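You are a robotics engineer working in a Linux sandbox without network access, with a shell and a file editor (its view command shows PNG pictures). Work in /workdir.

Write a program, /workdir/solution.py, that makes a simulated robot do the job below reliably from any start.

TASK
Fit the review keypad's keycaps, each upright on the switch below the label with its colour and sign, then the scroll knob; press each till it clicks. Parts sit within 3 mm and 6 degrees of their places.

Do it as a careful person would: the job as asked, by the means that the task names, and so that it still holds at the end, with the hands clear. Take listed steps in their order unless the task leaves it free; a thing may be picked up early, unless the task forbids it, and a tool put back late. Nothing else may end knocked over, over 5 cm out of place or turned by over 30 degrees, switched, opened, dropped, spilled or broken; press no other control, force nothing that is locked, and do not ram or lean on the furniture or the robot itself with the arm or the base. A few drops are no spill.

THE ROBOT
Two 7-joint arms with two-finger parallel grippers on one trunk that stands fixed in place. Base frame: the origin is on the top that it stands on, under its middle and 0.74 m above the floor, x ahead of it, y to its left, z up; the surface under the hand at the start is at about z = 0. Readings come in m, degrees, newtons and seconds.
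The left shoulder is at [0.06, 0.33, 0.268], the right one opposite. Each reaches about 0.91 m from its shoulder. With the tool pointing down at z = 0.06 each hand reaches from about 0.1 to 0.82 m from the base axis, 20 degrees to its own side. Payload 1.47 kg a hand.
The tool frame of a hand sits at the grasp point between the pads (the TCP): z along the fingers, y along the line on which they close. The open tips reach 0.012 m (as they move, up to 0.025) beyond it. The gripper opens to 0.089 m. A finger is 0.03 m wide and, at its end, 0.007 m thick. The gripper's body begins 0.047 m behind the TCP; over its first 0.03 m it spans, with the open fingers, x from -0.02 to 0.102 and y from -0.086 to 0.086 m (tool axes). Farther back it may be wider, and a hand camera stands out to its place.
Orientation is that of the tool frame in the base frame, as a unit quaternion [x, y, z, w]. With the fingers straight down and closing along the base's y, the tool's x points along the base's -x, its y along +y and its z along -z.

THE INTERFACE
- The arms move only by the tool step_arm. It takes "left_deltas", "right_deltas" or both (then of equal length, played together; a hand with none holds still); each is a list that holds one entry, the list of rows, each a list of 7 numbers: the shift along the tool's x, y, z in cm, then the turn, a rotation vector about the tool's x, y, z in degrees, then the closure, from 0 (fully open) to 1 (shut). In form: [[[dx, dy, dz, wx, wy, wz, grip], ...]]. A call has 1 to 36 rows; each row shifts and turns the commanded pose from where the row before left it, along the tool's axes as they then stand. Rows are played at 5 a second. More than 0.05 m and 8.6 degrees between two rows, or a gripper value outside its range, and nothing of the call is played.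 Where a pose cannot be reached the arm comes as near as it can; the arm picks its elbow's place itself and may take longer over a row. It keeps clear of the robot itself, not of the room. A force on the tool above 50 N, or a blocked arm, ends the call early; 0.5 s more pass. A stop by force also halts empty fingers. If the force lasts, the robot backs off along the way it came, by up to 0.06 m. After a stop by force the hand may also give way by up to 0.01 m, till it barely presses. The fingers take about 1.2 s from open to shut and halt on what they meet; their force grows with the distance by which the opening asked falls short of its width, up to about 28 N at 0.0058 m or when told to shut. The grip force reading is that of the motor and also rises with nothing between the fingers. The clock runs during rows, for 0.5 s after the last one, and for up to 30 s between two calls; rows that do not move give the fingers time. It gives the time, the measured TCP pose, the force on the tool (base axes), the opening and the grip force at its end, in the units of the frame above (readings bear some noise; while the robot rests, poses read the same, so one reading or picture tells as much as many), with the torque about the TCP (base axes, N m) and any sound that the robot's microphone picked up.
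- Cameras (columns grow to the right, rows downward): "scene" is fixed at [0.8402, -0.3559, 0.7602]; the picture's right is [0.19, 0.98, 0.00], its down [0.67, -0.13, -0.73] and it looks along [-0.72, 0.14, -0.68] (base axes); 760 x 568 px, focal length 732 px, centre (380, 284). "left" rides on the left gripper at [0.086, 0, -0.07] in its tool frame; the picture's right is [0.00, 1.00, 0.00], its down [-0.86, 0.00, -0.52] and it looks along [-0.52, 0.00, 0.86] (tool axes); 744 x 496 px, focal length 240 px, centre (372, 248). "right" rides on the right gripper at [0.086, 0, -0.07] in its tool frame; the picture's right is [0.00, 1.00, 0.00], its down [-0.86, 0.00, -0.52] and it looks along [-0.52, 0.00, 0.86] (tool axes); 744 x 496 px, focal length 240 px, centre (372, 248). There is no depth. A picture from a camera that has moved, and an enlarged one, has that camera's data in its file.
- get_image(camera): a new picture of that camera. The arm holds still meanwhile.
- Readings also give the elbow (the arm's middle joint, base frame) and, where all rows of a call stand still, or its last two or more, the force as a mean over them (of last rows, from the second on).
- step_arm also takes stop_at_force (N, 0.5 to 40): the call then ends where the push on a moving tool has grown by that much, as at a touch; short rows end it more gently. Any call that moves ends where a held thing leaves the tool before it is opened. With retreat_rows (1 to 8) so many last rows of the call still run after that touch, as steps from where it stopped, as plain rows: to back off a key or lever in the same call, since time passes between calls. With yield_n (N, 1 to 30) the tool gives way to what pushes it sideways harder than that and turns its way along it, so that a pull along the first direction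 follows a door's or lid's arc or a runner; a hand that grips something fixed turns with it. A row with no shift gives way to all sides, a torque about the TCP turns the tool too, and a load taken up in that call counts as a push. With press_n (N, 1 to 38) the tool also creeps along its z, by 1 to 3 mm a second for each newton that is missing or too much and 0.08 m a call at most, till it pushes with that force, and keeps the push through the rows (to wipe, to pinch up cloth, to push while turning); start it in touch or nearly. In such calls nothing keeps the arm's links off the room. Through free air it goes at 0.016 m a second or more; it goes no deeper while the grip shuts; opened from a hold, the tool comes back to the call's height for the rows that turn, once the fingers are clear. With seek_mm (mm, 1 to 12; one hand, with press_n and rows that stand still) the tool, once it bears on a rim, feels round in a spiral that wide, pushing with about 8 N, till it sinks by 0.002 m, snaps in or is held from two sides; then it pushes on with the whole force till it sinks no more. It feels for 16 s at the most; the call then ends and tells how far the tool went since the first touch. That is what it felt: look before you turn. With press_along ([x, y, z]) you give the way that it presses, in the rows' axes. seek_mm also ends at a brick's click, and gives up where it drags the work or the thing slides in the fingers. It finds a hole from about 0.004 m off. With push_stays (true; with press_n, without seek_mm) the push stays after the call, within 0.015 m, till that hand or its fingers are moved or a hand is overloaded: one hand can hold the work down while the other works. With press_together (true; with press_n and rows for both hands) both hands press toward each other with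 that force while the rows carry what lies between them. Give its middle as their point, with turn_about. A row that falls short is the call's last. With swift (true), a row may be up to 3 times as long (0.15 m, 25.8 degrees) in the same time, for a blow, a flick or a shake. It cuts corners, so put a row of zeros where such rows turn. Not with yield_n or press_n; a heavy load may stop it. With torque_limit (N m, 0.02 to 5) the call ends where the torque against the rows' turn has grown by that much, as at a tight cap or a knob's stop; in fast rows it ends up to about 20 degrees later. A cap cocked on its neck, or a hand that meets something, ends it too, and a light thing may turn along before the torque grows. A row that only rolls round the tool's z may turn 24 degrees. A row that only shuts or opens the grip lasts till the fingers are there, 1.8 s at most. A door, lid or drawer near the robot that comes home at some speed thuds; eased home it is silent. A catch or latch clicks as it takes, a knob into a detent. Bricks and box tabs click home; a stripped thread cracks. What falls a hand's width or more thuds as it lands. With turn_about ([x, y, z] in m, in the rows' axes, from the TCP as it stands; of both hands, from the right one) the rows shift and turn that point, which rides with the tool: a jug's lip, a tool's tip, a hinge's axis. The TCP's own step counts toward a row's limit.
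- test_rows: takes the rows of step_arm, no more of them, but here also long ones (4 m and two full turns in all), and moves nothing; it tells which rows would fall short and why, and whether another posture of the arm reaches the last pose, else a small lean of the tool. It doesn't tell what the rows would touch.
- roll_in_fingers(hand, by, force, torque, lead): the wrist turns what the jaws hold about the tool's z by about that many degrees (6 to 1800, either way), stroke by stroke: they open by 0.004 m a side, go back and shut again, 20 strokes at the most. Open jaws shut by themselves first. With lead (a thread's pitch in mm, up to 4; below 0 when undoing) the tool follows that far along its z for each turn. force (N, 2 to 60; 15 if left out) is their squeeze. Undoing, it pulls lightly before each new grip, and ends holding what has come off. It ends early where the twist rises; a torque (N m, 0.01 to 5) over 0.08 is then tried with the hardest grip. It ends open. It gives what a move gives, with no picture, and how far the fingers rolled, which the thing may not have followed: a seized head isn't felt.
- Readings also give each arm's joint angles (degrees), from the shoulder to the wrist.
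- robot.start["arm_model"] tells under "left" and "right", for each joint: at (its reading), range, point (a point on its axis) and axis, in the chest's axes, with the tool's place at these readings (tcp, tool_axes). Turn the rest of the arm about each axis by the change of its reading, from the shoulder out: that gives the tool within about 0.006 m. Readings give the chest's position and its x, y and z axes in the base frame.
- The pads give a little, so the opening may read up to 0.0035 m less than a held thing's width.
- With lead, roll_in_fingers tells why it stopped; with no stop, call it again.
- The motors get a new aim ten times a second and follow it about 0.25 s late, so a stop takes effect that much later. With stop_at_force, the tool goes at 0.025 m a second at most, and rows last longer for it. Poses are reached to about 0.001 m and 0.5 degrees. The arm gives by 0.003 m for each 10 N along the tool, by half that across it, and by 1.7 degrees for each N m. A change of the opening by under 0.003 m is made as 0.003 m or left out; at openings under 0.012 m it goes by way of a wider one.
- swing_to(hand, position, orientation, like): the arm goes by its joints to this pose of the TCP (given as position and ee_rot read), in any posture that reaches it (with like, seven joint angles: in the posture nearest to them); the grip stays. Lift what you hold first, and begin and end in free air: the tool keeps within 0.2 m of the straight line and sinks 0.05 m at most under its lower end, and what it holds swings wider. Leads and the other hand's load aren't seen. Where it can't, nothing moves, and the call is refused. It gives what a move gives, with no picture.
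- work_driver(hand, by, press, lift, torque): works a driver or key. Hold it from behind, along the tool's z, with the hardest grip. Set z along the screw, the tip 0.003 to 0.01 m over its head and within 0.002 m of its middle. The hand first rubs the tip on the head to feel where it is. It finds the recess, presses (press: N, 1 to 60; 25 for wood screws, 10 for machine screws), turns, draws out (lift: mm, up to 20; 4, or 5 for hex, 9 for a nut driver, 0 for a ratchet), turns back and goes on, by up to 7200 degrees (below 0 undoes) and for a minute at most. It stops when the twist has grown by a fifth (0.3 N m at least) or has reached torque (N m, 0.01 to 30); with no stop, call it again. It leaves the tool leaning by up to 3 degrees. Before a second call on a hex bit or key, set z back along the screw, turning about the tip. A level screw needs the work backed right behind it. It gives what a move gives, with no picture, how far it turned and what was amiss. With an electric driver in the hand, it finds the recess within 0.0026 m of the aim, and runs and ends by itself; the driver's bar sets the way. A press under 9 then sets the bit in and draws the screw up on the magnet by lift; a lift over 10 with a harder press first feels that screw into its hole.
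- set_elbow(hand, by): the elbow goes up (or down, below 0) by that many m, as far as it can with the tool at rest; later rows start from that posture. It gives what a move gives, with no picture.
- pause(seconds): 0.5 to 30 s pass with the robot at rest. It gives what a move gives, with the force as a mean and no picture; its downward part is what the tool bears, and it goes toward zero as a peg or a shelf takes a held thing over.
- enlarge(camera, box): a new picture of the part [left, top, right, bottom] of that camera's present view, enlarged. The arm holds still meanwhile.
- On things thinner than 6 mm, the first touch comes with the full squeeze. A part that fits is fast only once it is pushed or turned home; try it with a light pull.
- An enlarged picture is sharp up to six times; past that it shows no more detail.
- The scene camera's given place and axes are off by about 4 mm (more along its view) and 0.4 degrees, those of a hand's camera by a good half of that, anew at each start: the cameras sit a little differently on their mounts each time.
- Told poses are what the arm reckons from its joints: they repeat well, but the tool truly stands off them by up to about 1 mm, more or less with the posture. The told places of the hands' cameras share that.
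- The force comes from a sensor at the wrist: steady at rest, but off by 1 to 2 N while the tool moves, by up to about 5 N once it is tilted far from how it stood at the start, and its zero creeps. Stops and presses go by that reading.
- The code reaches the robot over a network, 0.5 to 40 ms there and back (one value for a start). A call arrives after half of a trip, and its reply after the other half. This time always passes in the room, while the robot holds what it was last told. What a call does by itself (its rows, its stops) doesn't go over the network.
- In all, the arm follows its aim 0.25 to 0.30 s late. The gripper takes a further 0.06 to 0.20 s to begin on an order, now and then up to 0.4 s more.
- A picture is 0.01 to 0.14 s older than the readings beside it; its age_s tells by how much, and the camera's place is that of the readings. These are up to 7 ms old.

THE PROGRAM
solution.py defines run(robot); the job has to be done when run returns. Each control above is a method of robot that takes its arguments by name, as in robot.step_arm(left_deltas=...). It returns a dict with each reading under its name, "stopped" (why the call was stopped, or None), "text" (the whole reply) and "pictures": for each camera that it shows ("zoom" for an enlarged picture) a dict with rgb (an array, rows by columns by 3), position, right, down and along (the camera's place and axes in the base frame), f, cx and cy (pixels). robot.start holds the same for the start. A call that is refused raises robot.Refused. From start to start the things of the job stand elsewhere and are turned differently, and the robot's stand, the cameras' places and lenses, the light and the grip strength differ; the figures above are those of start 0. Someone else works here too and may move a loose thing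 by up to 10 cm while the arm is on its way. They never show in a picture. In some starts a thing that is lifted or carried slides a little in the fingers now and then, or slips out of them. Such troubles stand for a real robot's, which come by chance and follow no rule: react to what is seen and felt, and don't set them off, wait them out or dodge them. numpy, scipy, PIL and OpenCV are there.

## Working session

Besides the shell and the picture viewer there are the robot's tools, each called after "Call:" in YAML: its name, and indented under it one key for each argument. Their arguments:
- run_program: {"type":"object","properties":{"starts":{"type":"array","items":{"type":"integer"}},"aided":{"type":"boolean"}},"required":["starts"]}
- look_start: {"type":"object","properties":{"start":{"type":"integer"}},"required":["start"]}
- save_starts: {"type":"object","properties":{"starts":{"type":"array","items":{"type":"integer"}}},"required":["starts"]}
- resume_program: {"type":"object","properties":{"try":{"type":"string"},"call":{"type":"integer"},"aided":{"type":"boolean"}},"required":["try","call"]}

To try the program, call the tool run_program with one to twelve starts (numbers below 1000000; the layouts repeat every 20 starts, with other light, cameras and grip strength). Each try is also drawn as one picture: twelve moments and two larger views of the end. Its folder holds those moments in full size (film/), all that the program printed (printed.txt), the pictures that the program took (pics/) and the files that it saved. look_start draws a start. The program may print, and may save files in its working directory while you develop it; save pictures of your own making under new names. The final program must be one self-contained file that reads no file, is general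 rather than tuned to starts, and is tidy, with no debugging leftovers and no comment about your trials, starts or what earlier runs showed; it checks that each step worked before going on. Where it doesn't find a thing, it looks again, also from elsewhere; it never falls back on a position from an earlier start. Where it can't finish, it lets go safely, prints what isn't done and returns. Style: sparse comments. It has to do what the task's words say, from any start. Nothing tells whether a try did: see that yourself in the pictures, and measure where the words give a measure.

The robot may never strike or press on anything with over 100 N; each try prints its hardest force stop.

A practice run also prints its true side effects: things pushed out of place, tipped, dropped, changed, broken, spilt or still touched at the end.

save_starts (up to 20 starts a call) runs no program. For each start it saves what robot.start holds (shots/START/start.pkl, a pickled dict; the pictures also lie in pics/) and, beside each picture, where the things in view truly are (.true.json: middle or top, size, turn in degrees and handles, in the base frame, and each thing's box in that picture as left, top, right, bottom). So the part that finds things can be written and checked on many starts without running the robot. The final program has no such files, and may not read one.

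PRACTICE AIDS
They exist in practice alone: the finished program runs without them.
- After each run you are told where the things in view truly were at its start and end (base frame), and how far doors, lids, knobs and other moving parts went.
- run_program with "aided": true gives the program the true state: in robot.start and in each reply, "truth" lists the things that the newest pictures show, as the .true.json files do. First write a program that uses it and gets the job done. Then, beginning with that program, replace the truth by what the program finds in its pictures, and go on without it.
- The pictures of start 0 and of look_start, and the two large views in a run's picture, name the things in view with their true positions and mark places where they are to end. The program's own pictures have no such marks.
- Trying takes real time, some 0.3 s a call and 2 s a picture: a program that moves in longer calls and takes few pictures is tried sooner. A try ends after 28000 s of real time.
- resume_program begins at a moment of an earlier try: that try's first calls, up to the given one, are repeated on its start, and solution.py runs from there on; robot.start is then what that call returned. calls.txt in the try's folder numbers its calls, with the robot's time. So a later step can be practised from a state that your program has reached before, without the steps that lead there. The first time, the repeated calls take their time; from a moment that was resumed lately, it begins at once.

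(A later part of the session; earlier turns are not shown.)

```bash
cd /workdir && sed -n '/mount report/,/mount five/p' runs/017_start32/printed.txt | sed 's/^\[ *[0-9]*|/[/' | grep -v "held #\|route" | cut -c1-135 | head -90
```

```text
[  34] == mount report try 0
[  38]     open 0.0324 [ 0.02 -0.05  0.46  0.03  0.   -0.01] F [ 0.1 -0.2  0. ]
[  41]     picture pose [-0.15 -0.77 -0.08 -0.02  0.05 -0.07]
[  45]     open 0.0221 [ 0.84  0.54 -0.1   0.    0.    0.  ] F [0.1 0.  0. ]
[  47]   taken [ 369.26 -264.23   20.73] yaw -94.5 tilt [0. 0.] [0.96 0.98] open 0.0221 J [  4. -15.   9. 159.   4.  36. -76.]
[  51]     move True set_on 4 miss [ 0.8  -0.5  -0.1   0.27 -0.03  0.02] from [ 78.2  141.39  -0.19] F [ 0.  -0.3 -0.3]
[  51]     picture pose [-1.08 -0.18  0.17 -0.1   0.07  0.06]
[  51]    pad #23 [-0.03 -0.13 -0.09 -0.01  0.    0.01] 0.99
[  52]     move True set_on 1 miss [ 0.66  0.57 -0.46  0.15  0.11  0.04] from [-0.16 -0.34 -4.  ] F [-0.1 -0.2 -0.3]
[  54]     move True set_on 1 miss [-0.42  0.28  0.03  0.15  0.11  0.04] from [  0.73   0.64 -17.96] F [ 0.  -0.1 -0.1]
[  54]     picture pose [-0.76 -0.6   0.15 -0.01  0.08  0.1 ]
[  54]    pad #25 [-0.21 -0.16  0.02 -0.01 -0.02 -0.01] 1.00
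[  55]     move True settle_at 2 miss [ 1.66  0.04 -0.01 -0.25 -0.15 -0.44] from [-1.27 -0.18 -2.96] F [0.1 0.  0. ]
[  56]     move True settle_at 2 miss [-0.5  -0.01  0.09  0.22 -0.08  0.14] from [ 1.66  0.04 -0.01] F [ 0.1  0.  -0.4]
[  58]     move True settle_at 2 miss [ 0.37  0.72 -0.01 -0.26 -0.26  0.14] from [-0.5  -0.01  0.09] F [-0.2 -0.1 -0.2]
[  58]    settled [ 0.37  0.72 -0.01 -0.26 -0.26  0.14]
[  59]    press 7 [ 1.52 -0.13 -1.61 -0.25 -0.15  0.14] F [-1.4 -1.1  8.6]
[  59]     picture pose [-1.07 -0.31  0.12 -0.    0.02 -0.02]
[  59]    pad #26 [ 0.11 -0.02 -0.13 -0.01  0.03  0.01] 1.00
[  59]   IN report [ 0.54 -0.43 -1.57 -0.32 -0.2   0.13]
[  61]     open 0.0283 [ 0.88  0.36 -0.22 -0.01 -0.14  0.02] F [ 0.1 -0.1  0. ]
[  63]     move False press_home 2 miss [-0.47  0.97  2.87  0.11 -0.01 -0.11] from [ 1.12 -0.19 15.87] F [ 0.1  0.  -0.2]
report: the fingers don't get over it
[  70]    pad #28 [ 0.16  0.25  0.08  0.05  0.   -0.01] 1.00
[  70] keypad [ 305.48 -110.39   20.  ] yaw 167.8 tilt [0. 0.]
[  70] == mount remove try 0
[  72]     open 0.0324 [ 0.03  0.1  -0.04  0.01 -0.01 -0.06] F [ 0.  -0.2 -0.2]
[  78]     picture pose [-0.87  0.03 -0.12  0.02 -0.01  0.15]
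[  82]     open 0.0221 [-0.   0.  -0.1  0.   0.   0. ] F [-0.1 -0.1  0.1]
[  84]   taken [ 369.31 -384.59   19.35] yaw -87.4 tilt [0. 0.] [0.98 0.97] open 0.0221 J [-18. -15.   8. 159.   4.  36.  74.]
[  91]     move True set_on 4 miss [-0.84  0.36  0.31  0.1   0.03  0.01] from [ -56.55 -258.92   -1.53] F [-0.2 -0.4 -0.3]
[  91]    pad #31 [-0.07 -0.06 -0.    0.04  0.01 -0.01] 1.00
[  92]     move True set_on 1 miss [ 0.24 -0.25  0.27 -0.02 -0.16  0.  ] from [ 0.18  0.55 -4.  ] F [-0.2 -0.2 -0.2]
[  94]     move True set_on 1 miss [ 0.06 -0.11  0.07 -0.02 -0.16  0.  ] from [  0.35  -0.2  -16.12] F [-0.2 -0.4 -0.3]
[  94]    pad #33 [ 0.2  -0.09  0.16 -0.03 -0.03  0.  ] 0.98
[  95]     move True settle_at 2 miss [-0.56  0.25  0.04  0.05  0.31  0.01] from [ 0.   -0.28 -2.76] F [-0.1 -0.2  0. ]
[  96]     move True settle_at 2 miss [ 0.41 -0.47  0.35 -0.11 -0.14  0.01] from [-0.56  0.25  0.04] F [ 0.2 -0.2 -0.3]
[  98]     move True settle_at 2 miss [-0.52  0.86 -0.86  0.05  0.31  0.12] from [ 0.41 -0.47  0.35] F [-0.2  0.1 -0.3]
[  98]    settled [-0.52  0.86 -0.86  0.05  0.31  0.12]
[  99]    stop/heard: None snap [ 368.9 -119.7   53.9] open 0.0221 ['mount', 'set_on', 'press']
[  99]    press 7 [-0.56  0.25  0.64  0.03  0.08  0.12] F [-0.4 -2.3  5.4]
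[  99]     picture pose [ 0.16 -0.27 -0.02  0.    0.02  0.02]
[  99]   IN remove [ 0.22 -0.03 -0.13 -0.01  0.53  0.13]
[ 101]     open 0.0283 [ 0.04  0.23  0.02 -0.03 -0.24 -0.14] F [ 0.  -0.2  0. ]
[ 102] == mount reply try 0
[ 104]     open 0.0324 [ 0.31  0.03  0.1  -0.1   0.13 -0.24] F [-0.2 -0.1  0. ]
[ 113]     picture pose [-0.15 -0.89 -0.25 -0.03  0.04 -0.08]
[ 117]     open 0.0221 [-0.  -0.1 -0.1  0.   0.   0. ] F [ 0.2 -0.2  0.2]
[ 119]   taken [ 368.66 -324.07   20.7 ] yaw -90.4 tilt [0. 0.] [0.97 0.97] open 0.0221 J [-58.  24.  72. 132. 146. -45. 128.]
[ 127]     move True set_on 4 miss [-1.22  0.65 -1.4   0.14 -0.22 -0.27] from [138.97 200.01   0.25] F [-0.2 -0.2 -0.2]
[ 127]     picture pose [-0.97 -0.34 -0.39  0.    0.03  0.07]
[ 127]    pad #37 [-0.19  0.39  0.11  0.06  0.02 -0.03] 0.96
[ 129]     move True set_on 1 miss [-0.01  0.85  0.1   0.35 -0.05 -0.17] from [-2.27 -0.02 -4.02] F [-0.1 -0.1 -0.3]
[ 130]     move True set_on 1 miss [ 0.56 -0.29  0.21 -0.12 -0.12 -0.17] from [  0.19   0.87 -19.  ] F [-0.2 -0.2 -0.2]
[ 130]     picture pose [-1.05 -0.31 -0.21 -0.03 -0.01  0.05]
[ 130]    pad #39 [ 0.29  0.05  0.01 -0.03 -0.01  0.  ] 0.97
[ 132]     move True settle_at 2 miss [ 0.82  0.44  0.44 -0.21 -0.14 -0.17] from [-0.16 -0.69 -3.06] F [-0.5 -0.2 -0.1]
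[ 133]     move True settle_at 2 miss [-0.   -0.1  -0.17  0.2   0.5   0.3 ] from [0.82 0.44 0.44] F [-0.2 -0.4 -0.2]
[ 133]    settled [-0.   -0.1  -0.17  0.2   0.5   0.3 ]
[ 134]    press 7 [ 0.62 -0.12 -1.36  0.09  0.51  0.42] F [ 1.  -0.9  0.2]
[ 134]     picture pose [-0.99 -0.27 -0.33 -0.05 -0.01  0.01]
[ 134]    pad #40 [-0.17 -0.14  0.   -0.03 -0.01  0.01] 0.96
[ 134]   IN reply [ 0.04 -0.32 -2.44 -0.07  1.15  0.4 ]
[ 136]     open 0.0283 [1.   0.29 0.34 0.12 0.   0.01] F [-0.2 -0.4  0. ]
[ 137]     move True press_home 2 miss [ 0.2   0.23  0.09 -0.13 -0.1  -0.12] from [ 0.04 -0.04 16.19] F [-0.2 -0.2 -0.1]
[ 139]     open 0.0 [0.02 0.1  0.1  0.   0.   0.  ] F [-0.3 -0.1 -0.2]
[ 140]    press 8 [-0.63 -0.12  1.41] F [-0.9 -1.9  8.3] J [-18.  65.  91. 138. 108. -73. -51.]
[ 142]    press 16 [-0.65 -0.07  1.21] F [-0.9 -1.6 15.5]
[ 144]    stop/heard: None snap [ 276.6 -100.3   64.4] open 0.0 ['mount', 'press_home', 'press']
[ 144]    press 24 [-0.69  0.13  0.11] F [-1.8 -2.6 22.6]
[ 146] == mount five try 0
```

```bash
cd /workdir && ls && cat build.sh && wc -l src/*.py && cat src/10_base.py src/20_chain.py
```

```text
__pycache__
build.sh
dev
pics
runs
shots
solution.py
src
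src_v14
start0
#!/bin/bash
# build.sh [final]
cd /workdir; out=solution.py; : > $out; first=1
for f in src/[1-9]*.py; do [ $first = 1 ] || printf '\n\n' >> $out; first=0; cat $f >> $out; done
[ "$1" = final ] || cat dev/hooks.py >> $out
[ -n "$2" ] && cat $2 >> $out
python -m py_compile $out && wc -l $out
  107 src/10_base.py
   83 src/20_chain.py
  184 src/30_vision.py
  133 src/40_parts.py
  181 src/50_hand.py
  530 src/60_job.py
 1218 total
"""Fits the keycaps and then the scroll knob onto the review keypad, with the right arm.

Poses are 4x4 matrices in the base frame. A part's frame lies in the middle of its top,
the keypad's in the middle of its plate; x is the signs' right, y their up.
"""
from dataclasses import dataclass
from itertools import islice

import cv2
import numpy as np
from scipy.optimize import least_squares
from scipy.spatial.transform import Rotation

MM = 0.001

# The keypad, its keycaps and its knob.
PAD_SIZE = np.array([190, 136, 20]) * MM
SWITCHES = ([(-72 + 28 * i, 38, 22) for i in range(5)]          # x, y, keycap width (mm)
            + [(-63 + 47 * i, -4, 40) for i in range(3)]
            + [(-72 + 28 * i, -46, 22) for i in (0, 1, 3, 4)])
SHAFT = (75, 34)
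LABEL_RISE, LABEL_HEIGHT = 20.5 * MM, 15 * MM
CAP_DEPTH, CAP_HEIGHT, CAP_BEVEL = 22 * MM, 16 * MM, 2 * MM
SYMBOL_SCALE, WORD_SCALE = 1.211, 0.918                         # a keycap's sign against its label's
PRINT_RISE = 0.24 * MM
KNOB_WIDTH, KNOB_HEIGHT, KNOB_SIDE = 24 * MM, 18 * MM, 17 * MM
LOOK_SCALE = 0.993                                              # parts look a little smaller than they are
STEM_TOP, SHAFT_TOP, SEAT = 9 * MM, 14 * MM, 4 * MM             # above the plate
STEM_ENTERED = 3.2 * MM                                         # a part less high over its seat is on its stem

# The hand.
FULL_OPENING, FINGER_WIDTH, FINGER_THICKNESS, TIP = 89 * MM, 30 * MM, 7 * MM, 24 * MM
HAND_CORNERS = np.array([[x, y, TIP + 10 * MM] for x in (-0.02, 0.02) for y in (-0.027, 0.027)]
                        + [[x, y, -0.047] for x in (-0.02, 0.102) for y in (-0.07, 0.07)])
GRIP_RISE = 12.5 * MM                                           # of the TCP over a held part's top
CARRY_HEIGHT = 0.085
UNFOLDED = [25, -15, 0, 130, 0, 65]                             # a roomy posture, less the last joint
UP = np.array([0.0, 0.0, 1.0])


class Trouble(Exception):
    """A step did not work out."""


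# ---------------------------------------------------------------- poses

def frame(axes, origin):
    pose = np.eye(4)
    pose[:3, :3], pose[:3, 3] = axes, origin
    return pose


def shift(x=0.0, y=0.0, z=0.0):
    return frame(np.eye(3), (x, y, z))


def turn(axis, degrees):
    return frame(Rotation.from_euler(axis, degrees, degrees=True).as_matrix(), 0)


def twist(six):
    """The pose for a shift and a rotation vector."""
    return frame(Rotation.from_rotvec(six[3:6]).as_matrix(), six[:3])


def difference(start, end):
    """Shift and rotation vector from start to end, in start's axes."""
    step = inverse(start) @ end
    return np.r_[step[:3, 3], Rotation.from_matrix(step[:3, :3]).as_rotvec()]


def inverse(pose):
    return frame(pose[:3, :3].T, -pose[:3, :3].T @ pose[:3, 3])


def carry(pose, points):
    return np.asarray(points) @ pose[:3, :3].T + pose[:3, 3]


def yaw_of(pose):
    return np.degrees(np.arctan2(pose[1, 0], pose[0, 0]))


def tilt_of(pose):
    return np.degrees(np.arccos(np.clip(pose[2, 2], -1, 1)))


def levelled(pose):
    return shift(*pose[:3, 3]) @ turn("z", yaw_of(pose))


def at_height(pose, z):
    return shift(z=z - pose[2, 3]) @ pose


def pointing_down(x, y, z, yaw):
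    return shift(x, y, z) @ turn("z", yaw) @ turn("x", 180)


def apart(a, b):
    return np.linalg.norm(a[:2, 3] - b[:2, 3])


def wrap(degrees):
    return (degrees + 180) % 360 - 180


# ---------------------------------------------------------------- the arm

class Chain:
    """Kinematics of the right arm; postures are rows of seven angles in degrees."""

    def __init__(self, start):
        model = start["arm_model"]["right"]
        chest = frame(np.transpose(start["chest axes"]), start["chest position"])
        self.at, self.limits = np.array(model["at"]), np.array(model["range"])
        self.points = carry(chest, model["point"])
        self.axes = np.array(model["axis"]) @ chest[:3, :3].T
        self.axes /= np.linalg.norm(self.axes, axis=1, keepdims=True)
        self.tool = chest @ frame(Rotation.from_matrix(np.transpose(model["tool_axes"])).as_matrix(), model["tcp"])
        self.shoulder = self.points[1]
        self.seeds = np.random.default_rng(0).uniform([-110, -60, -110, 100, -170, -70, -170],
                                                      [110, 60, 110, 170, 170, 70, 170], (240, 7))

    def forward(self, postures):
        """Tool poses, joint points and joint axes."""
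        link = np.tile(np.eye(4), (len(postures), 1, 1))
        points, axes = [], []
        for point, axis, angles in zip(self.points, self.axes, (postures - self.at).T):
            points.append(link[:, :3, :3] @ point + link[:, :3, 3])
            axes.append(link[:, :3, :3] @ axis)
            joint = np.tile(np.eye(4), (len(postures), 1, 1))
            joint[:, :3, :3] = Rotation.from_rotvec(np.outer(angles, axis), degrees=True).as_matrix()
            joint[:, :3, 3] = point - joint[:, :3, :3] @ point
            link = link @ joint
        return link @ self.tool, np.stack(points, 1), np.stack(axes, 1)

    def solve(self, target, seeds=None):
        """The posture that each seed leads to, and whether it reaches the tool pose."""
        postures = np.array(self.seeds if seeds is None else seeds, float)
        for _ in range(25):
            tools, points, axes = self.forward(postures)
            spin = Rotation.from_matrix(target[:3, :3] @ tools[:, :3, :3].transpose(0, 2, 1)).as_rotvec()
            error = np.c_[target[:3, 3] - tools[:, :3, 3], 0.3 * spin]
            jacobian = np.concatenate([np.cross(axes, tools[:, None, :3, 3] - points), 0.3 * axes], 2)
            normal = jacobian.transpose(0, 2, 1) @ jacobian + 1e-4 * np.eye(6)
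            step = np.degrees(jacobian @ np.linalg.solve(normal, error[..., None]))[..., 0]
            step /= np.maximum(1, abs(step).max(1, keepdims=True) / 25)
            postures = np.clip(postures + step, self.limits[:, 0] + 2, self.limits[:, 1] - 2)
        return postures, np.linalg.norm(error, axis=1) < MM

    def options(self, target, height):
        """Postures at that height from which the tool can sink to the target, with their strain."""
        low, reached = self.solve(target)
        if reached.any():
            low = low[reached]
            high, reached = self.solve(at_height(target, max(height, target[2, 3])), low)
        if not reached.any():
            return np.zeros((0, 7)), np.zeros(0)
        return high[reached], np.maximum(self.strain(low), self.strain(high))[reached]

    def strain(self, postures):
        """Grows near joint ends, with a low elbow and with the wrist close to the shoulder or the trunk."""
        points = self.forward(postures)[1]
        margin = np.minimum(postures - self.limits[:, 0], self.limits[:, 1] - postures)
        fold = np.linalg.norm(points[:, 4] - self.shoulder, axis=1)
        room = np.linalg.norm(points[:, 4, :2], axis=1)
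        elbow_drop = self.shoulder[2] + 0.27 - points[:, 3, 2]
        return (4 * np.exp(-margin / 8).sum(1) + np.exp((0.235 - fold) / 0.015) + np.exp((0.11 - room) / 0.02)
                + (np.maximum(elbow_drop, 0) / 0.06) ** 2 + (postures[:, [0, 2]] ** 4).sum(1) / 110 ** 4)

    @staticmethod
    def wrist_kind(postures):
        """0 with the wrist bent the usual way, else 1 or -1 by the side to which it is turned over."""
        return np.sign(postures[:, 4]) * (postures[:, 5] < 0)

    @staticmethod
    def effort(starts, ends):
        """Joint travel from each start (rows) to each end (columns)."""
        return abs(starts[:, None] - ends[None]) @ (np.array([1, 2, 1, 1, 2, 1, 0.3]) / 150)

    def sag(self, start, end):
        """On the joints' straight way: the hand's lowest point, and how far the tool strays."""
        tools = self.forward(np.linspace(start, end, 25))[0]
        lowest = min(carry(tool, HAND_CORNERS)[:, 2].min() for tool in tools)
        path = tools[:, :2, 3]
        line = np.linspace(path[0], path[-1], 25)
        return lowest, np.linalg.norm(path[:, None] - line[None], axis=2).min(1).max()
```

```bash
cd /workdir && cat src/30_vision.py src/40_parts.py
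```

```text
# ---------------------------------------------------------------- pictures

@dataclass
class View:
    rgb: np.ndarray
    f: float
    centre: np.ndarray
    pose: np.ndarray        # of the camera: x right, y down, z along

    def project(self, points):
        local = carry(inverse(self.pose), points)
        return self.centre + self.f * local[..., :2] / np.maximum(local[..., 2:], MM)

    def shows(self, points, boxes):
        """Which points lie in the picture and not behind one of the boxes."""
        pixels = self.project(points)
        inside = ((pixels > 3) & (pixels < np.array(self.rgb.shape[1::-1]) - 3)).all(1)
        return inside & ~hidden(points, self.pose[:3, 3], boxes)

    def grain(self, point):
        """The size of a pixel at that point."""
        return max(carry(inverse(self.pose), point)[2], MM) / self.f

    def flat(self, plane, size, pitch):
        """The picture as it lies on a plane, seen from straight above."""
        x, y = grid(size, pitch)
        where = (self.project(carry(plane, np.dstack([x, y, 0 * x]))) - 0.5).astype(np.float32)
        blur = max(0.4 * pitch / self.grain(plane[:3, 3]), 0.3)
        source = cv2.GaussianBlur(self.rgb.astype(np.float32), (0, 0), blur)
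        return cv2.remap(source, where, None, cv2.INTER_CUBIC, borderMode=cv2.BORDER_CONSTANT)


def linear(rgb):
    return np.float32(255 * (np.maximum(rgb, 0) / 255) ** 2.2)


def detail(image):
    return image - cv2.GaussianBlur(image, (0, 0), 5)


def grid(size, pitch):
    """The x and y of each pixel of a flat picture."""
    x, y = (pitch * (np.arange(n) - (n - 1) / 2) for n in np.round(np.divide(size, pitch)).astype(int))
    return np.meshgrid(x, -y)


@dataclass
class Edges:
    """Points on a thing's outlines, which run anticlockwise."""
    points: np.ndarray
    tangents: np.ndarray
    contrast: np.ndarray    # the colour inside less that outside; zero where unknown

    def __add__(self, other):
        return Edges(*map(np.vstack, zip(vars(self).values(), vars(other).values())))

    def __getitem__(self, which):
        return Edges(self.points[which], self.tangents[which], self.contrast[which])


def line(start, end, count, contrast=(0, 0, 0)):
    along = np.subtract(end, start)
    points = start + np.outer(np.linspace(0.12, 0.88, count), along)
    return Edges(points, np.tile(along / np.linalg.norm(along), (count, 1)), np.tile(contrast, (count, 1)))


def rectangle(x, y, z, width, depth, count, contrast=(0, 0, 0)):
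    corners = [np.array([x + i * width / 2, y + j * depth / 2, z]) for i, j in ((1, -1), (1, 1), (-1, 1), (-1, -1))]
    sides = [line(a, b, count, contrast) for a, b in zip(corners, corners[1:] + corners[:1])]
    return sum(sides[1:], sides[0])


def circle(z, radius, count):
    angles = np.linspace(0, 2 * np.pi, count, endpoint=False)
    cos, sin, none = np.cos(angles), np.sin(angles), 0 * angles
    return Edges(np.c_[radius * cos, radius * sin, none + z], np.c_[-sin, cos, none], np.zeros((count, 3)))


def hidden(points, eye, boxes):
    """Which points lie behind one of the boxes (pose of the middle, size)."""
    result = np.zeros(len(points), bool)
    for pose, size in boxes:
        start = carry(inverse(pose), eye)
        ray = carry(inverse(pose), points) - start + 1e-12
        near, far = (-np.divide(size, 2) - start) / ray, (np.divide(size, 2) - start) / ray
        enters, leaves = np.minimum(near, far).max(1), np.maximum(near, far).min(1)
        result |= (enters < leaves) & (enters < 1) & (leaves > 0)
    return result


def trace(view, light, pose, edges, reach):
    """Finds each edge point in the picture: its pixel and outward normal, the bright side, whether it shows."""
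    points = carry(pose, edges.points)
    pixels = view.project(points)
    along = view.project(points + MM * edges.tangents @ pose[:3, :3].T) - pixels
    normals = np.c_[-along[:, 1], along[:, 0]] / np.linalg.norm(along, axis=1, keepdims=True)
    steps, stride = np.linspace(-1, 1, 41, retstep=True)
    span = max(reach / view.grain(pose[:3, 3]), 2.5)
    where = (pixels[:, None] + span * steps[:, None] * normals[:, None] - 0.5).astype(np.float32)
    gap = np.float32(max(1, span * stride) * normals[:, None])
    inner, outer = (cv2.remap(light, where + side * gap, None, cv2.INTER_LINEAR, borderValue=[np.nan] * 3)
                    for side in (-1, 1))
    change = np.nan_to_num(inner - outer)
    known = np.linalg.norm(edges.contrast, axis=1, keepdims=True)
    response = np.where(known > 0, np.einsum("nkc,nc->nk", change, edges.contrast / (known + 1e-9)),
                        np.linalg.norm(change, axis=2))
    best = (response * (1 - 0.5 * steps ** 2)).argmax(1)
    near = abs(steps - steps[best, None]) * span < 2.5
    peak = np.where(near, response, 0).max(1)
    weights = near * np.maximum(response - 0.6 * peak[:, None], 0)
    offsets = span * (weights @ steps) / (weights.sum(1) + 1e-9)
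    shows = np.isfinite(inner + outer).all((1, 2)) & (peak > 4) & (best > 0) & (best < len(steps) - 1)
    bright = np.sign(np.einsum("nk,nkc->n", weights, change))
    return pixels + offsets[:, None] * normals, normals, bright, shows


def fit(view, guess, edges, leeway, reaches, start=None):
    """Lays the edges onto the picture, within the leeway (m and rad) about the guess.

    Gives the pose and which of the edge points agree with it."""
    if len(edges.points) < 8:
        return guess, np.zeros(1, bool)
    light = cv2.GaussianBlur(linear(view.rgb), (0, 0), 0.8)
    # Besides the pose, the state holds by how many pixels bright areas look too large, in print and on bodies.
    leeway = np.r_[leeway, 0.6, 0.3]
    state = np.r_[np.zeros(6) if start is None else difference(guess, start), 0, 0] / leeway
    glare = np.where(edges.contrast.any(1), 6, 7)

    def misses(state):
        off = pixels - view.project(carry(guess @ twist(state * leeway), edges.points))
        return (off * normals).sum(1) - (state * leeway)[glare] * bright

    def residuals(state):
        off = misses(state)[shows] / tolerance
        return np.r_[np.sign(off) * np.sqrt(np.log1p(off ** 2)), state]

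    for reach in reaches:
        pixels, normals, bright, shows = trace(view, light, guess @ twist(state * leeway), edges, reach)
        tolerance = max(0.15 * reach / view.grain(guess[:3, 3]), 0.5)
        state = least_squares(residuals, state, max_nfev=25).x
    return guess @ twist(state * leeway), shows & (abs(misses(state)) < 2.5 * tolerance)


def matches(image, template, pitch, angles, least):
    """Where a template lies in a flat picture: (score, pose in its plane), best first."""
    side = int(np.hypot(*image.shape[:2]))
    middle = (np.array(image.shape[::-1]) - 1) / 2
    grain = np.random.default_rng(0).normal(0, 2, (side, side)).astype(np.float32)
    found = []
    for angle in angles:
        warp = cv2.getRotationMatrix2D(tuple(middle), -float(angle), 1)
        warp[:, 2] += (side - 1) / 2 - middle
        turned = cv2.warpAffine(np.float32(image), warp, (side, side)) + grain
        scores = cv2.matchTemplate(turned, np.float32(template), cv2.TM_CCOEFF_NORMED)
        peaks = (scores > least) & (scores == cv2.dilate(scores, np.ones((9, 9))))
        for row, column in np.argwhere(peaks):
            y, x = pitch * (np.array([row, column]) - (np.array(scores.shape) - 1) / 2)
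            found.append((scores[row, column], turn("z", angle) @ shift(x, -y)))
    return sorted(found, key=lambda match: -match[0])


def distinct(found, distance, count):
    """The best few of the (score, pose) pairs that lie apart from each other."""
    kept = []
    for match in found:
        if all(apart(match[1], other[1]) > distance for other in kept):
            kept.append(match)
        if len(kept) == count:
            break
    return kept


def rings(image, pitch, radius):
    """Where a flat picture shows a circle of that radius: (score, pose in its plane), best first."""
    grey = cv2.GaussianBlur(image.mean(2), (0, 0), 0.8)
    slope = cv2.Sobel(grey, -1, 1, 0, scale=1 / 8) - 1j * cv2.Sobel(grey, -1, 0, 1, scale=1 / 8)
    lie = slope ** 2 / (abs(slope) ** 2 + 2 ** 2)
    x, y = grid([(2 * round(radius / pitch) + 7) * pitch] * 2, pitch)
    ring = np.exp(-((np.hypot(x, y) - radius) / (0.7 * pitch)) ** 2)
    kernel = ring / ring.sum() * np.exp(2j * np.arctan2(y, x))
    scores = sum(cv2.filter2D(np.float32(part(lie)), -1, np.float32(part(kernel))) for part in (np.real, np.imag))
    x, y = grid(np.multiply(grey.shape[::-1], pitch), pitch)
    peaks = (scores > 0.45) & (scores == cv2.dilate(scores, np.ones((9, 9))))
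    return sorted(zip(scores[peaks], map(shift, x[peaks], y[peaks])), key=lambda match: -match[0])
# ---------------------------------------------------------------- the parts

class Sign:
    """A label's colour and sign, scaled to the keycap that belongs to it."""
    PITCH = 0.1 * MM

    def __init__(self, view, label, width):
        self.size = np.array([width, CAP_DEPTH]) - 2 * CAP_BEVEL
        scale = WORD_SCALE if width > CAP_DEPTH + MM else SYMBOL_SCALE
        x, y = grid(self.size, self.PITCH)
        picture = view.flat(label, self.size / scale, self.PITCH / scale)
        inset = np.minimum(width / 2 - abs(x) / scale, LABEL_HEIGHT / 2 - abs(y) / scale)
        self.ground = np.median(picture[(inset > 0.6 * MM) & (inset < 1.2 * MM)], axis=0)
        picture[inset < 0.7 * MM] = self.ground
        unlike = np.linalg.norm(picture - self.ground, axis=2)
        self.ink = np.median(picture[unlike > 0.75 * unlike.max()], axis=0)
        self.towards_ink = (self.ink - self.ground) / np.linalg.norm(self.ink - self.ground)
        contrast = linear(self.ink) - linear(self.ground)
        self.cover = cv2.GaussianBlur((linear(picture) - linear(self.ground)) @ contrast / (contrast @ contrast),
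                                      (0, 0), 1)
        outlines = cv2.findContours(np.uint8(self.cover > 0.5), cv2.RETR_LIST, cv2.CHAIN_APPROX_NONE)[0]
        columns, rows = np.vstack(outlines)[::6, 0].T
        down, right = (slope[rows, columns] for slope in np.gradient(self.cover))
        steepness = np.hypot(down, right)[:, None]
        outward = np.c_[-right, down, 0 * down] / steepness
        points = np.c_[x[rows, columns], y[rows, columns], PRINT_RISE + 0 * down]
        points += outward * self.PITCH * (self.cover[rows, columns, None] - 0.5) / steepness
        self.edges = Edges(points, np.cross(UP, outward), np.tile(contrast, (len(points), 1)))

    def template(self, pitch):
        x, y = grid(self.size - 0.5 * MM, pitch)
        where = np.dstack([x, -y]) / self.PITCH + (np.array(self.cover.shape[::-1]) - 1) / 2
        return cv2.remap(cv2.GaussianBlur(self.cover, (0, 0), 0.5 * pitch / self.PITCH), np.float32(where), None,
                         cv2.INTER_LINEAR)

    def has_colour(self, view, pose):
        pitch = 0.5 * MM
        seen = np.median(view.flat(pose, self.size - 0.5 * MM, pitch)[self.template(pitch) < 0.1], axis=0)
        wanted, tint = ((colour - colour.mean()) / (colour.max() + 1) for colour in (self.ground, seen))
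        if np.linalg.norm(wanted) < 0.2:
            return np.linalg.norm(tint) < 0.22
        return np.linalg.norm(tint) > 0.14 and wanted @ tint > 0.85 * np.linalg.norm(wanted) * np.linalg.norm(tint)


class Part:
    def __init__(self, name, size, x, y, peg_top):
        self.name, self.size = name, np.array(size)
        self.seat = shift(x, y, SEAT + size[2])     # on the keypad
        self.travel = peg_top - SEAT
        self.pose, self.edges = None, None
        self.on, self.home, self.tries = False, False, 0

    def box(self, pose, margin=0.0):
        return pose @ shift(z=-self.size[2] / 2), self.size + 2 * margin

    def corners(self, pose, margin):
        middle, size = self.box(pose, margin)
        return carry(middle, (np.array(list(np.ndindex(2, 2, 2))) - 0.5) * size)

    def facing(self, view, pose, boxes):
        """Its edges that the camera can see."""
        edges = Edges(LOOK_SCALE * self.edges.points, self.edges.tangents, self.edges.contrast)
        depth = -edges.points[:, 2:]
        normals = np.where(depth < 0.1 * MM, UP, np.cross(edges.tangents, UP) + UP * (depth < 3 * MM))
        towards = carry(inverse(pose), view.pose[:3, 3]) - edges.points
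        return edges[((normals * towards).sum(1) > 5 * MM) & view.shows(carry(pose, edges.points), boxes)]

    def refine(self, view, guess, leeway, boxes=(), start=None):
        """Its pose from its edges, and the share of them that agree."""
        pose = guess if start is None else start
        least = 3 * view.grain(pose[:3, 3])
        for reaches in ((1.5 * MM, 0.8 * MM), (0.5 * MM, 0.3 * MM)):
            pose, agree = fit(view, guess, self.facing(view, pose, boxes), leeway, np.maximum(reaches, least), pose)
        return pose, agree.mean()


class Keycap(Part):
    def __init__(self, name, x, y, width):
        super().__init__(name, (width, CAP_DEPTH, CAP_HEIGHT), x, y, STEM_TOP)
        self.label = shift(x, y + LABEL_RISE)
        self.sign = None

    def label_edges(self):
        colour = (1, 1, 1) if self.sign is None else linear(self.sign.ground)
        return rectangle(*self.label[:3, 3], self.size[0], LABEL_HEIGHT, 8, colour)

    def read_label(self, view, keypad):
        keypad, agree = fit(view, keypad, self.label_edges(), [MM, MM] + [1e-5] * 4, (1.5 * MM, 0.6 * MM))
        if agree.mean() < 0.75:
            return
        self.sign = Sign(view, keypad @ self.label, self.size[0])
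        self.edges = (self.sign.edges + rectangle(0, 0, 0, *self.sign.size, 12)
                      + rectangle(0, 0, -CAP_BEVEL, *self.size[:2], 12)
                      + rectangle(0, 0, -CAP_HEIGHT, *self.size[:2], 24))

    def search(self, view, plane, picture, pitch, angles, least):
        """Poses at which a flat picture shows its sign and colour: (score, pose), best first."""
        found = matches(picture @ self.sign.towards_ink, self.sign.template(pitch), pitch, angles, least)
        return [(score, plane @ pose) for score, pose in found]

    def has_colour(self, view, pose):
        return self.sign.has_colour(view, pose)


class Knob(Part):
    def __init__(self):
        super().__init__("scroll knob", (KNOB_WIDTH, KNOB_WIDTH, KNOB_HEIGHT), *np.multiply(SHAFT, MM), SHAFT_TOP)
        self.edges = circle(0, KNOB_WIDTH / 2, 72) + circle(-KNOB_SIDE, KNOB_WIDTH / 2, 72)

    def search(self, view, plane, picture, pitch, angles, least):
        return [(score, plane @ pose) for score, pose in rings(picture, pitch, KNOB_WIDTH / 2) if score > least - 0.2]

    def has_colour(self, view, pose):
        colour = view.flat(pose, (14 * MM, 14 * MM), MM).mean((0, 1))
        return np.ptp(colour) < 0.25 * colour.max() and colour.max() > 60


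def locate(part, view, guesses, around, angles, leeway, boxes=()):
    """A part near one of the guesses: its score, the share of its edges that agree, and its pose."""
    found = []
    for guess in guesses:
        pitch = max(0.25 * MM, 0.8 * view.grain(guess[:3, 3]))
        picture = view.flat(guess, part.size[:2].max() + 2 * np.array([around, around]), pitch)
        found += part.search(view, guess, picture, pitch, angles, 0.65)
    # A lone star looks alike in five turns: the keycap's edges decide.
    best, rivals = max((score for score, _ in found), default=0), []
    for score, pose in sorted(found, key=lambda match: -match[0]):
        if score > best - 0.03 and all(abs(wrap(yaw_of(pose) - yaw_of(rival))) > 30 for rival in rivals):
            rivals.append(pose)
    pose, agreement = max((part.refine(view, rival, leeway, boxes) for rival in rivals), key=lambda pair: pair[1],
                          default=(None, 0))
    return (best, agreement, pose) if agreement > 0.5 else (0, 0, None)
```

```bash
cd /workdir && cat src/50_hand.py && cat dev/hooks.py
```

```text
# ---------------------------------------------------------------- the hand

def tool_pose(reply, side):
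    return frame(Rotation.from_quat(reply[side + "_ee_rot"]).as_matrix(), reply[side + "_position"])


def camera_pose(picture):
    axes = np.transpose([picture["right"], picture["down"], picture["along"]])
    return frame(Rotation.from_matrix(axes).as_matrix(), picture["position"])


def above(pose):
    return at_height(pose, max(CARRY_HEIGHT, pose[2, 3]))


def row_between(start, end, grip):
    step = difference(start, end)
    return np.r_[100 * step[:3], np.degrees(step[3:]), grip].tolist()


def rows_along(poses, grip, stride=0.035, swivel=8.0):
    rows = []
    for start, end in zip(poses, poses[1:]):
        way, spin = end[:3, 3] - start[:3, 3], difference(start, end)[3:]
        count = int(max(np.linalg.norm(way) / stride, np.degrees(np.linalg.norm(spin)) / swivel)) + 1
        steps = [shift(*share * way) @ start @ twist(np.r_[0, 0, 0, share * spin]) for share in np.linspace(0, 1, count + 1)]
        rows += [row_between(a, b, grip) for a, b in zip(steps, steps[1:])]
    return rows


class Hand:
    """The right hand with its camera."""

    def __init__(self, robot):
        self.robot, self.chain = robot, Chain(robot.start)
        self.grip, self.clicked, self.dropped = 0.0, False, False
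        self.note(robot.start)
        self.lens = robot.start["pictures"]["right"]
        self.told_mount = self.mount = inverse(self.pose) @ camera_pose(self.lens)

    def note(self, reply):
        self.pose, self.posture = tool_pose(reply, "right"), np.array(reply["right_joint angles"])
        self.opening, self.force = reply["right_opening"], np.array(reply["right_wrist_force"])
        self.stopped = reply["stopped"]
        self.dropped |= "left the tool" in str(self.stopped)
        self.clicked |= any(sound in str(reply.get("heard")) for sound in ("snap", "click"))

    def still(self, count):
        return [[0, 0, 0, 0, 0, 0, self.grip]] * count

    def play(self, rows, **options):
        for first in range(0, len(rows), 36):
            self.note(self.robot.step_arm(right_deltas=[rows[first:first + 36]], **options))
            if self.stopped:
                break

    def move(self, *poses, stride=0.035, **options):
        """Goes through the poses in straight lines; tells whether it got to the last."""
        self.play(rows_along([self.pose, *poses], self.grip, stride) + self.still(1), **options)
        miss = difference(poses[-1], self.pose)
        return np.linalg.norm(miss[:3]) < 2.5 * MM and np.degrees(np.linalg.norm(miss[3:])) < 2

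    def feel_to(self, target):
        return self.move(target, stride=5 * MM, stop_at_force=5)

    def settle_at(self, target):
        """The arm ignores tiny steps, so corrections come by way of a hop."""
        for _ in range(3):
            if not self.move(shift(z=3 * MM) @ target, target):
                raise Trouble("the hand doesn't get there")
            if apart(self.pose, target) < 0.35 * MM:
                break

    def rise(self, height):
        for _ in range(2):
            if self.pose[2, 3] < height - 3 * MM:
                self.move(at_height(self.pose, height), stride=0.015 if self.pose[2, 3] < 0.07 else 0.035)

    def open_to(self, opening):
        grip = float(np.clip(1 - opening / FULL_OPENING, 0, 1))
        if grip != self.grip:
            self.grip = grip
            self.play(self.still(1))

    def press(self, force, side_force):
        """Pushes straight down, giving way to a harder push from the side."""
        self.play(self.still(6), press_n=force, yield_n=side_force, press_along=(-self.pose[2, :3]).tolist())

    def test(self, poses):
        rows = [row_between(a, b, self.grip) for a, b in zip([self.pose] + poses, poses)]
        return self.robot.test_rows(right_deltas=[rows])["text"]

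    def reaches(self, target):
        text = self.test([target])
        return "every row is in reach" in text or "another posture of the arm reaches" in text

    def ways(self, start, target):
        """Poses on the way to a target: straight or bowed away from the shoulder, turning either way round."""
        foot = self.chain.shoulder * (1, 1, 0)
        spin = wrap(yaw_of(target) - yaw_of(start))
        for angle in (spin, spin - np.copysign(360, spin)):
            for bow in (0, 0.12):
                poses = []
                for share in (0.25, 0.5, 0.75):
                    point = (1 - share) * start[:3, 3] + share * target[:3, 3]
                    outward = (point - foot) * (1, 1, 0)
                    radius = np.linalg.norm(outward)
                    point += outward / radius * np.clip(0.26 - radius, 0, bow * np.sin(np.pi * share))
                    poses.append(shift(*point) @ turn("z", share * angle) @ frame(start[:3, :3], 0))
                yield poses + [target]

    def way_over(self, low, first=()):
        """A way to above a pose, from which the arm can sink to it, all in its present posture; or None."""
        for poses in self.ways(first[-1] if first else self.pose, above(low)):
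            if "every row is in reach" in self.test([*first, *poses, shift(z=-3 * MM) @ low]):
                return poses
        return None

    def glide(self, low):
        """Goes to above a pose with the fingers down all the way."""
        self.rise(CARRY_HEIGHT)
        poses = self.way_over(low)
        arrived = poses is not None and self.move(*poses)
        if poses is not None and self.stopped:
            raise Trouble(self.stopped)
        return arrived

    def swing(self, target, posture):
        """Goes to the target by the joints, as high over the desk as their detour calls for."""
        for height in (0.12, 0.15, 0.19, 0.25):
            start, end = (at_height(pose, max(height, pose[2, 3])) for pose in (self.pose, target))
            first, last = (self.chain.solve(pose, [seed])[0][0] for pose, seed in ((start, self.posture), (end, posture)))
            lowest, stray = self.chain.sag(first, last)
            if lowest > 0.06 + np.clip(2 * (stray - 0.04), 0, 0.15):
                break
        self.rise(height)
        try:
            self.note(self.robot.swing_to(hand="right", position=end[:3, 3].tolist(), like=last.tolist(),
                                          orientation=Rotation.from_matrix(end[:3, :3]).as_quat().tolist()))
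        except self.robot.Refused:
            return False
        if self.stopped:
            raise Trouble(self.stopped)
        return self.move(target)

    def travel(self, low, posture=None):
        """Takes the empty hand to above a pose, in that posture or an easy one; tells whether it got there."""
        if posture is None:
            postures, strain = self.chain.options(low, CARRY_HEIGHT)
            if not len(postures):
                return False
            posture = postures[(strain + self.chain.effort(self.posture[None], postures)[0]).argmin()]
        unfolded = np.r_[UNFOLDED, (self.posture[6] + posture[6]) / 2]
        return (self.swing(above(low), posture)
                or self.swing(self.chain.forward(unfolded[None])[0][0], unfolded) and self.swing(above(low), posture)
                or self.glide(low))

    def boxes(self, body=True):
        """The fingers and the gripper's body, as they block the camera's view."""
        fingers = [(self.pose @ shift(0, side * (self.opening / 2 + 5 * MM), -5 * MM), (0.026, 12 * MM, 0.06))
                   for side in (-1, 1)]
        return fingers + body * [(self.pose @ shift(z=-0.05), (0.04, self.opening + 0.07, 0.09))]

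    def whole_view(self):
        """What the camera would show, without taking a picture."""
        return View(self.lens["rgb"], self.lens["f"], np.array([self.lens["cx"], self.lens["cy"]]), self.pose @ self.mount)

    def look(self, points):
        """A picture, enlarged as far as it still shows these points."""
        size = np.array(self.lens["rgb"].shape[1::-1])
        pixels = np.clip(self.whole_view().project(points), 0, size)
        unit = size // np.gcd(*size)
        extent = unit * int(np.ceil(np.clip((np.ptp(pixels, axis=0) / unit).max(), size[0] / unit[0] / 6, np.gcd(*size))))
        corner = np.clip((pixels.min(0) + pixels.max(0) - extent) / 2, 0, size - extent).astype(int)
        picture = self.robot.enlarge(camera="right", box=np.r_[corner, corner + extent].tolist())["pictures"]["zoom"]
        self.pose = camera_pose(picture) @ inverse(self.told_mount)
        return View(picture["rgb"], picture["f"], np.array([picture["cx"], picture["cy"]]), self.pose @ self.mount)

    def vantage(self, x, y, z, yaw, height):
        """The tool pose that has the camera that high over a point, and the fingers out of its way."""
        return pointing_down(x, y, z + height, yaw) @ shift(0.2 * height) @ shift(*-self.mount[:3, 3])


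# ======== development hooks
import pickle, time, traceback
np.set_printoptions(precision=2, suppress=True, linewidth=200)
NAMES='one two three four five remove report reply up down undo done knob'.split()
LOG=[]; T0=time.time(); STATE={}
def _show(p): return 'None' if p is None else '%s yaw %.1f tilt %s'%(p[:3,3]*1000,yaw_of(p),np.degrees(p[2,:2]))
def _d(a,b):
    d=difference(a,b); return np.r_[d[:3]*1000,np.degrees(d[3:])]
def say(*a): print('[%4.0f|%4.0f]'%(time.time()-T0,STATE.get('clock',0)),*a,flush=True)
def wrapm(cls,name,after=None,before=None):
    f=getattr(cls,name)
    def g(self,*a,**k):
        STATE.setdefault('stack',[]).append(name)
        try:
            if before: before(self,*a,**k)
            r=f(self,*a,**k)
        finally: STATE['stack'].pop()
        if after: after(self,r,*a,**k)
        return r
    setattr(cls,name,g)
def _init(j,r,robot):
    STATE['job']=j
    for n,p in zip(NAMES,j.parts): p.name=n
wrapm(Job,'__init__',_init)
def _note(h,r,reply):
    STATE['clock']=reply.get('clock',0)
    if reply['stopped'] or reply.get('heard'): say('   stop/heard:',reply['stopped'],reply.get('heard'),h.pose[:3,3]*1000,'open',h.opening,STATE['stack'])
wrapm(Hand,'note',_note)
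def _look(h,v,pts):
    j=STATE['job']
    LOG.append(dict(stack=list(STATE['stack']),png=cv2.imencode('.png',v.rgb)[1],f=v.f,centre=v.centre,cam=v.pose,tool=h.pose,opening=h.opening,keypad=j.keypad,held=j.held,
        holding=j.holding and j.holding.name,part=STATE.get('part'),poses=[p.pose for p in j.parts],on=[p.on for p in j.parts],home=[p.home for p in j.parts],clock=STATE['clock']))
wrapm(Hand,'look',_look)
_locate=locate
def locate(*a,**k):
    r=_locate(*a,**k); STATE['loc']=np.array(r[:2]); return r
wrapm(Job,'measure_keypad',lambda j,r,g,*a,**k: say('   pad #%d'%(len(LOG)-1),None if r[1] is None else _d(g,r[1]),'%.2f'%r[0]))
wrapm(Job,'find_keypad',lambda j,r: say('keypad',_show(j.keypad)))
wrapm(Job,'calibrate',lambda j,r: say('calib',_d(j.hand.told_mount,j.hand.mount),_show(j.keypad)))
wrapm(Job,'sightings',lambda j,r,pl,s: say('  tile #%d'%(len(LOG)-1),pl[:3,3],' '.join('%s:%.2f'%(p.name,s) for s,_,p in r if s>.88)))
wrapm(Job,'survey',lambda j,r,w: [say('  at',p.name,_show(p.pose)) for p in w])
def _mount(j,p): STATE['part']=p.name; say('== mount',p.name,'try',p.tries)
wrapm(Job,'mount',before=_mount)
_plans=Job.plans
def plans(j,p,routes):
    for r in _plans(j,p,routes):
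        say('  route yaw %.0f -> %.0f'%(yaw_of(p.pose@r[0]),yaw_of(r[1]@r[0])),r[2].round()); yield r
Job.plans=plans
wrapm(Job,'take',lambda j,r,p,*a: say('  taken',_show(p.pose),STATE['loc'],'open',j.hand.opening,'J',j.hand.posture.round()))
def _mh0(j): STATE['held']=j.held
wrapm(Job,'measure_held',lambda j,r: say('   held #%d'%(len(LOG)-1),j.held[:3,3]*1000,'d',_d(STATE['held'],j.held),STATE['loc']),_mh0)
def _press(h,r,force,**k):
    j=STATE['job'];p=[p for p in j.parts if p.name==STATE['part']][0]
    say('   press',force,_d(j.seated(p),h.pose) if j.holding else carry(inverse(j.keypad@p.seat),carry(h.pose,[0,0,TIP]))*1000,'F',h.force,*(['J',h.posture.round()] if force==8 else []))
wrapm(Hand,'press',_press)
wrapm(Hand,'settle_at',lambda h,r,t: say('   settled',_d(t,h.pose)))
wrapm(Hand,'swing',lambda h,r,t,p: r or say('   no swing',p.round(),h.posture.round()))
wrapm(Hand,'way_over',lambda h,r,*a,**k: r or say('   no way',h.posture.round(),STATE.get('text')))
wrapm(Hand,'test',lambda h,r,p: STATE.update(text=r[:230]))
wrapm(Job,'sits',lambda j,r,p,k: say('   sits',p.name,r,STATE['loc']))
wrapm(Keycap,'read_label',before=lambda c,v,k: LOG[-1].update(keypad=k,label=c.name))
def _ins(j):
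    if 'set_on' in STATE['stack']:
        p=j.holding
        try:
            j.measure_held()
            say('  IN',p.name,_d(j.seated(p),j.hand.pose))
        except Trouble as e: say('  IN?',e)
wrapm(Job,'let_go',before=_ins)
for _n in ('set_on','press_home','lay_down','restage','recover','read_labels','inspect','search_keypad'): wrapm(Job,_n)
_run=run
def run(robot):
    try: _run(robot)
    except Exception: traceback.print_exc(file=__import__('sys').stdout)
    say('end')
    pickle.dump(LOG,open('views.pkl','wb'))
```

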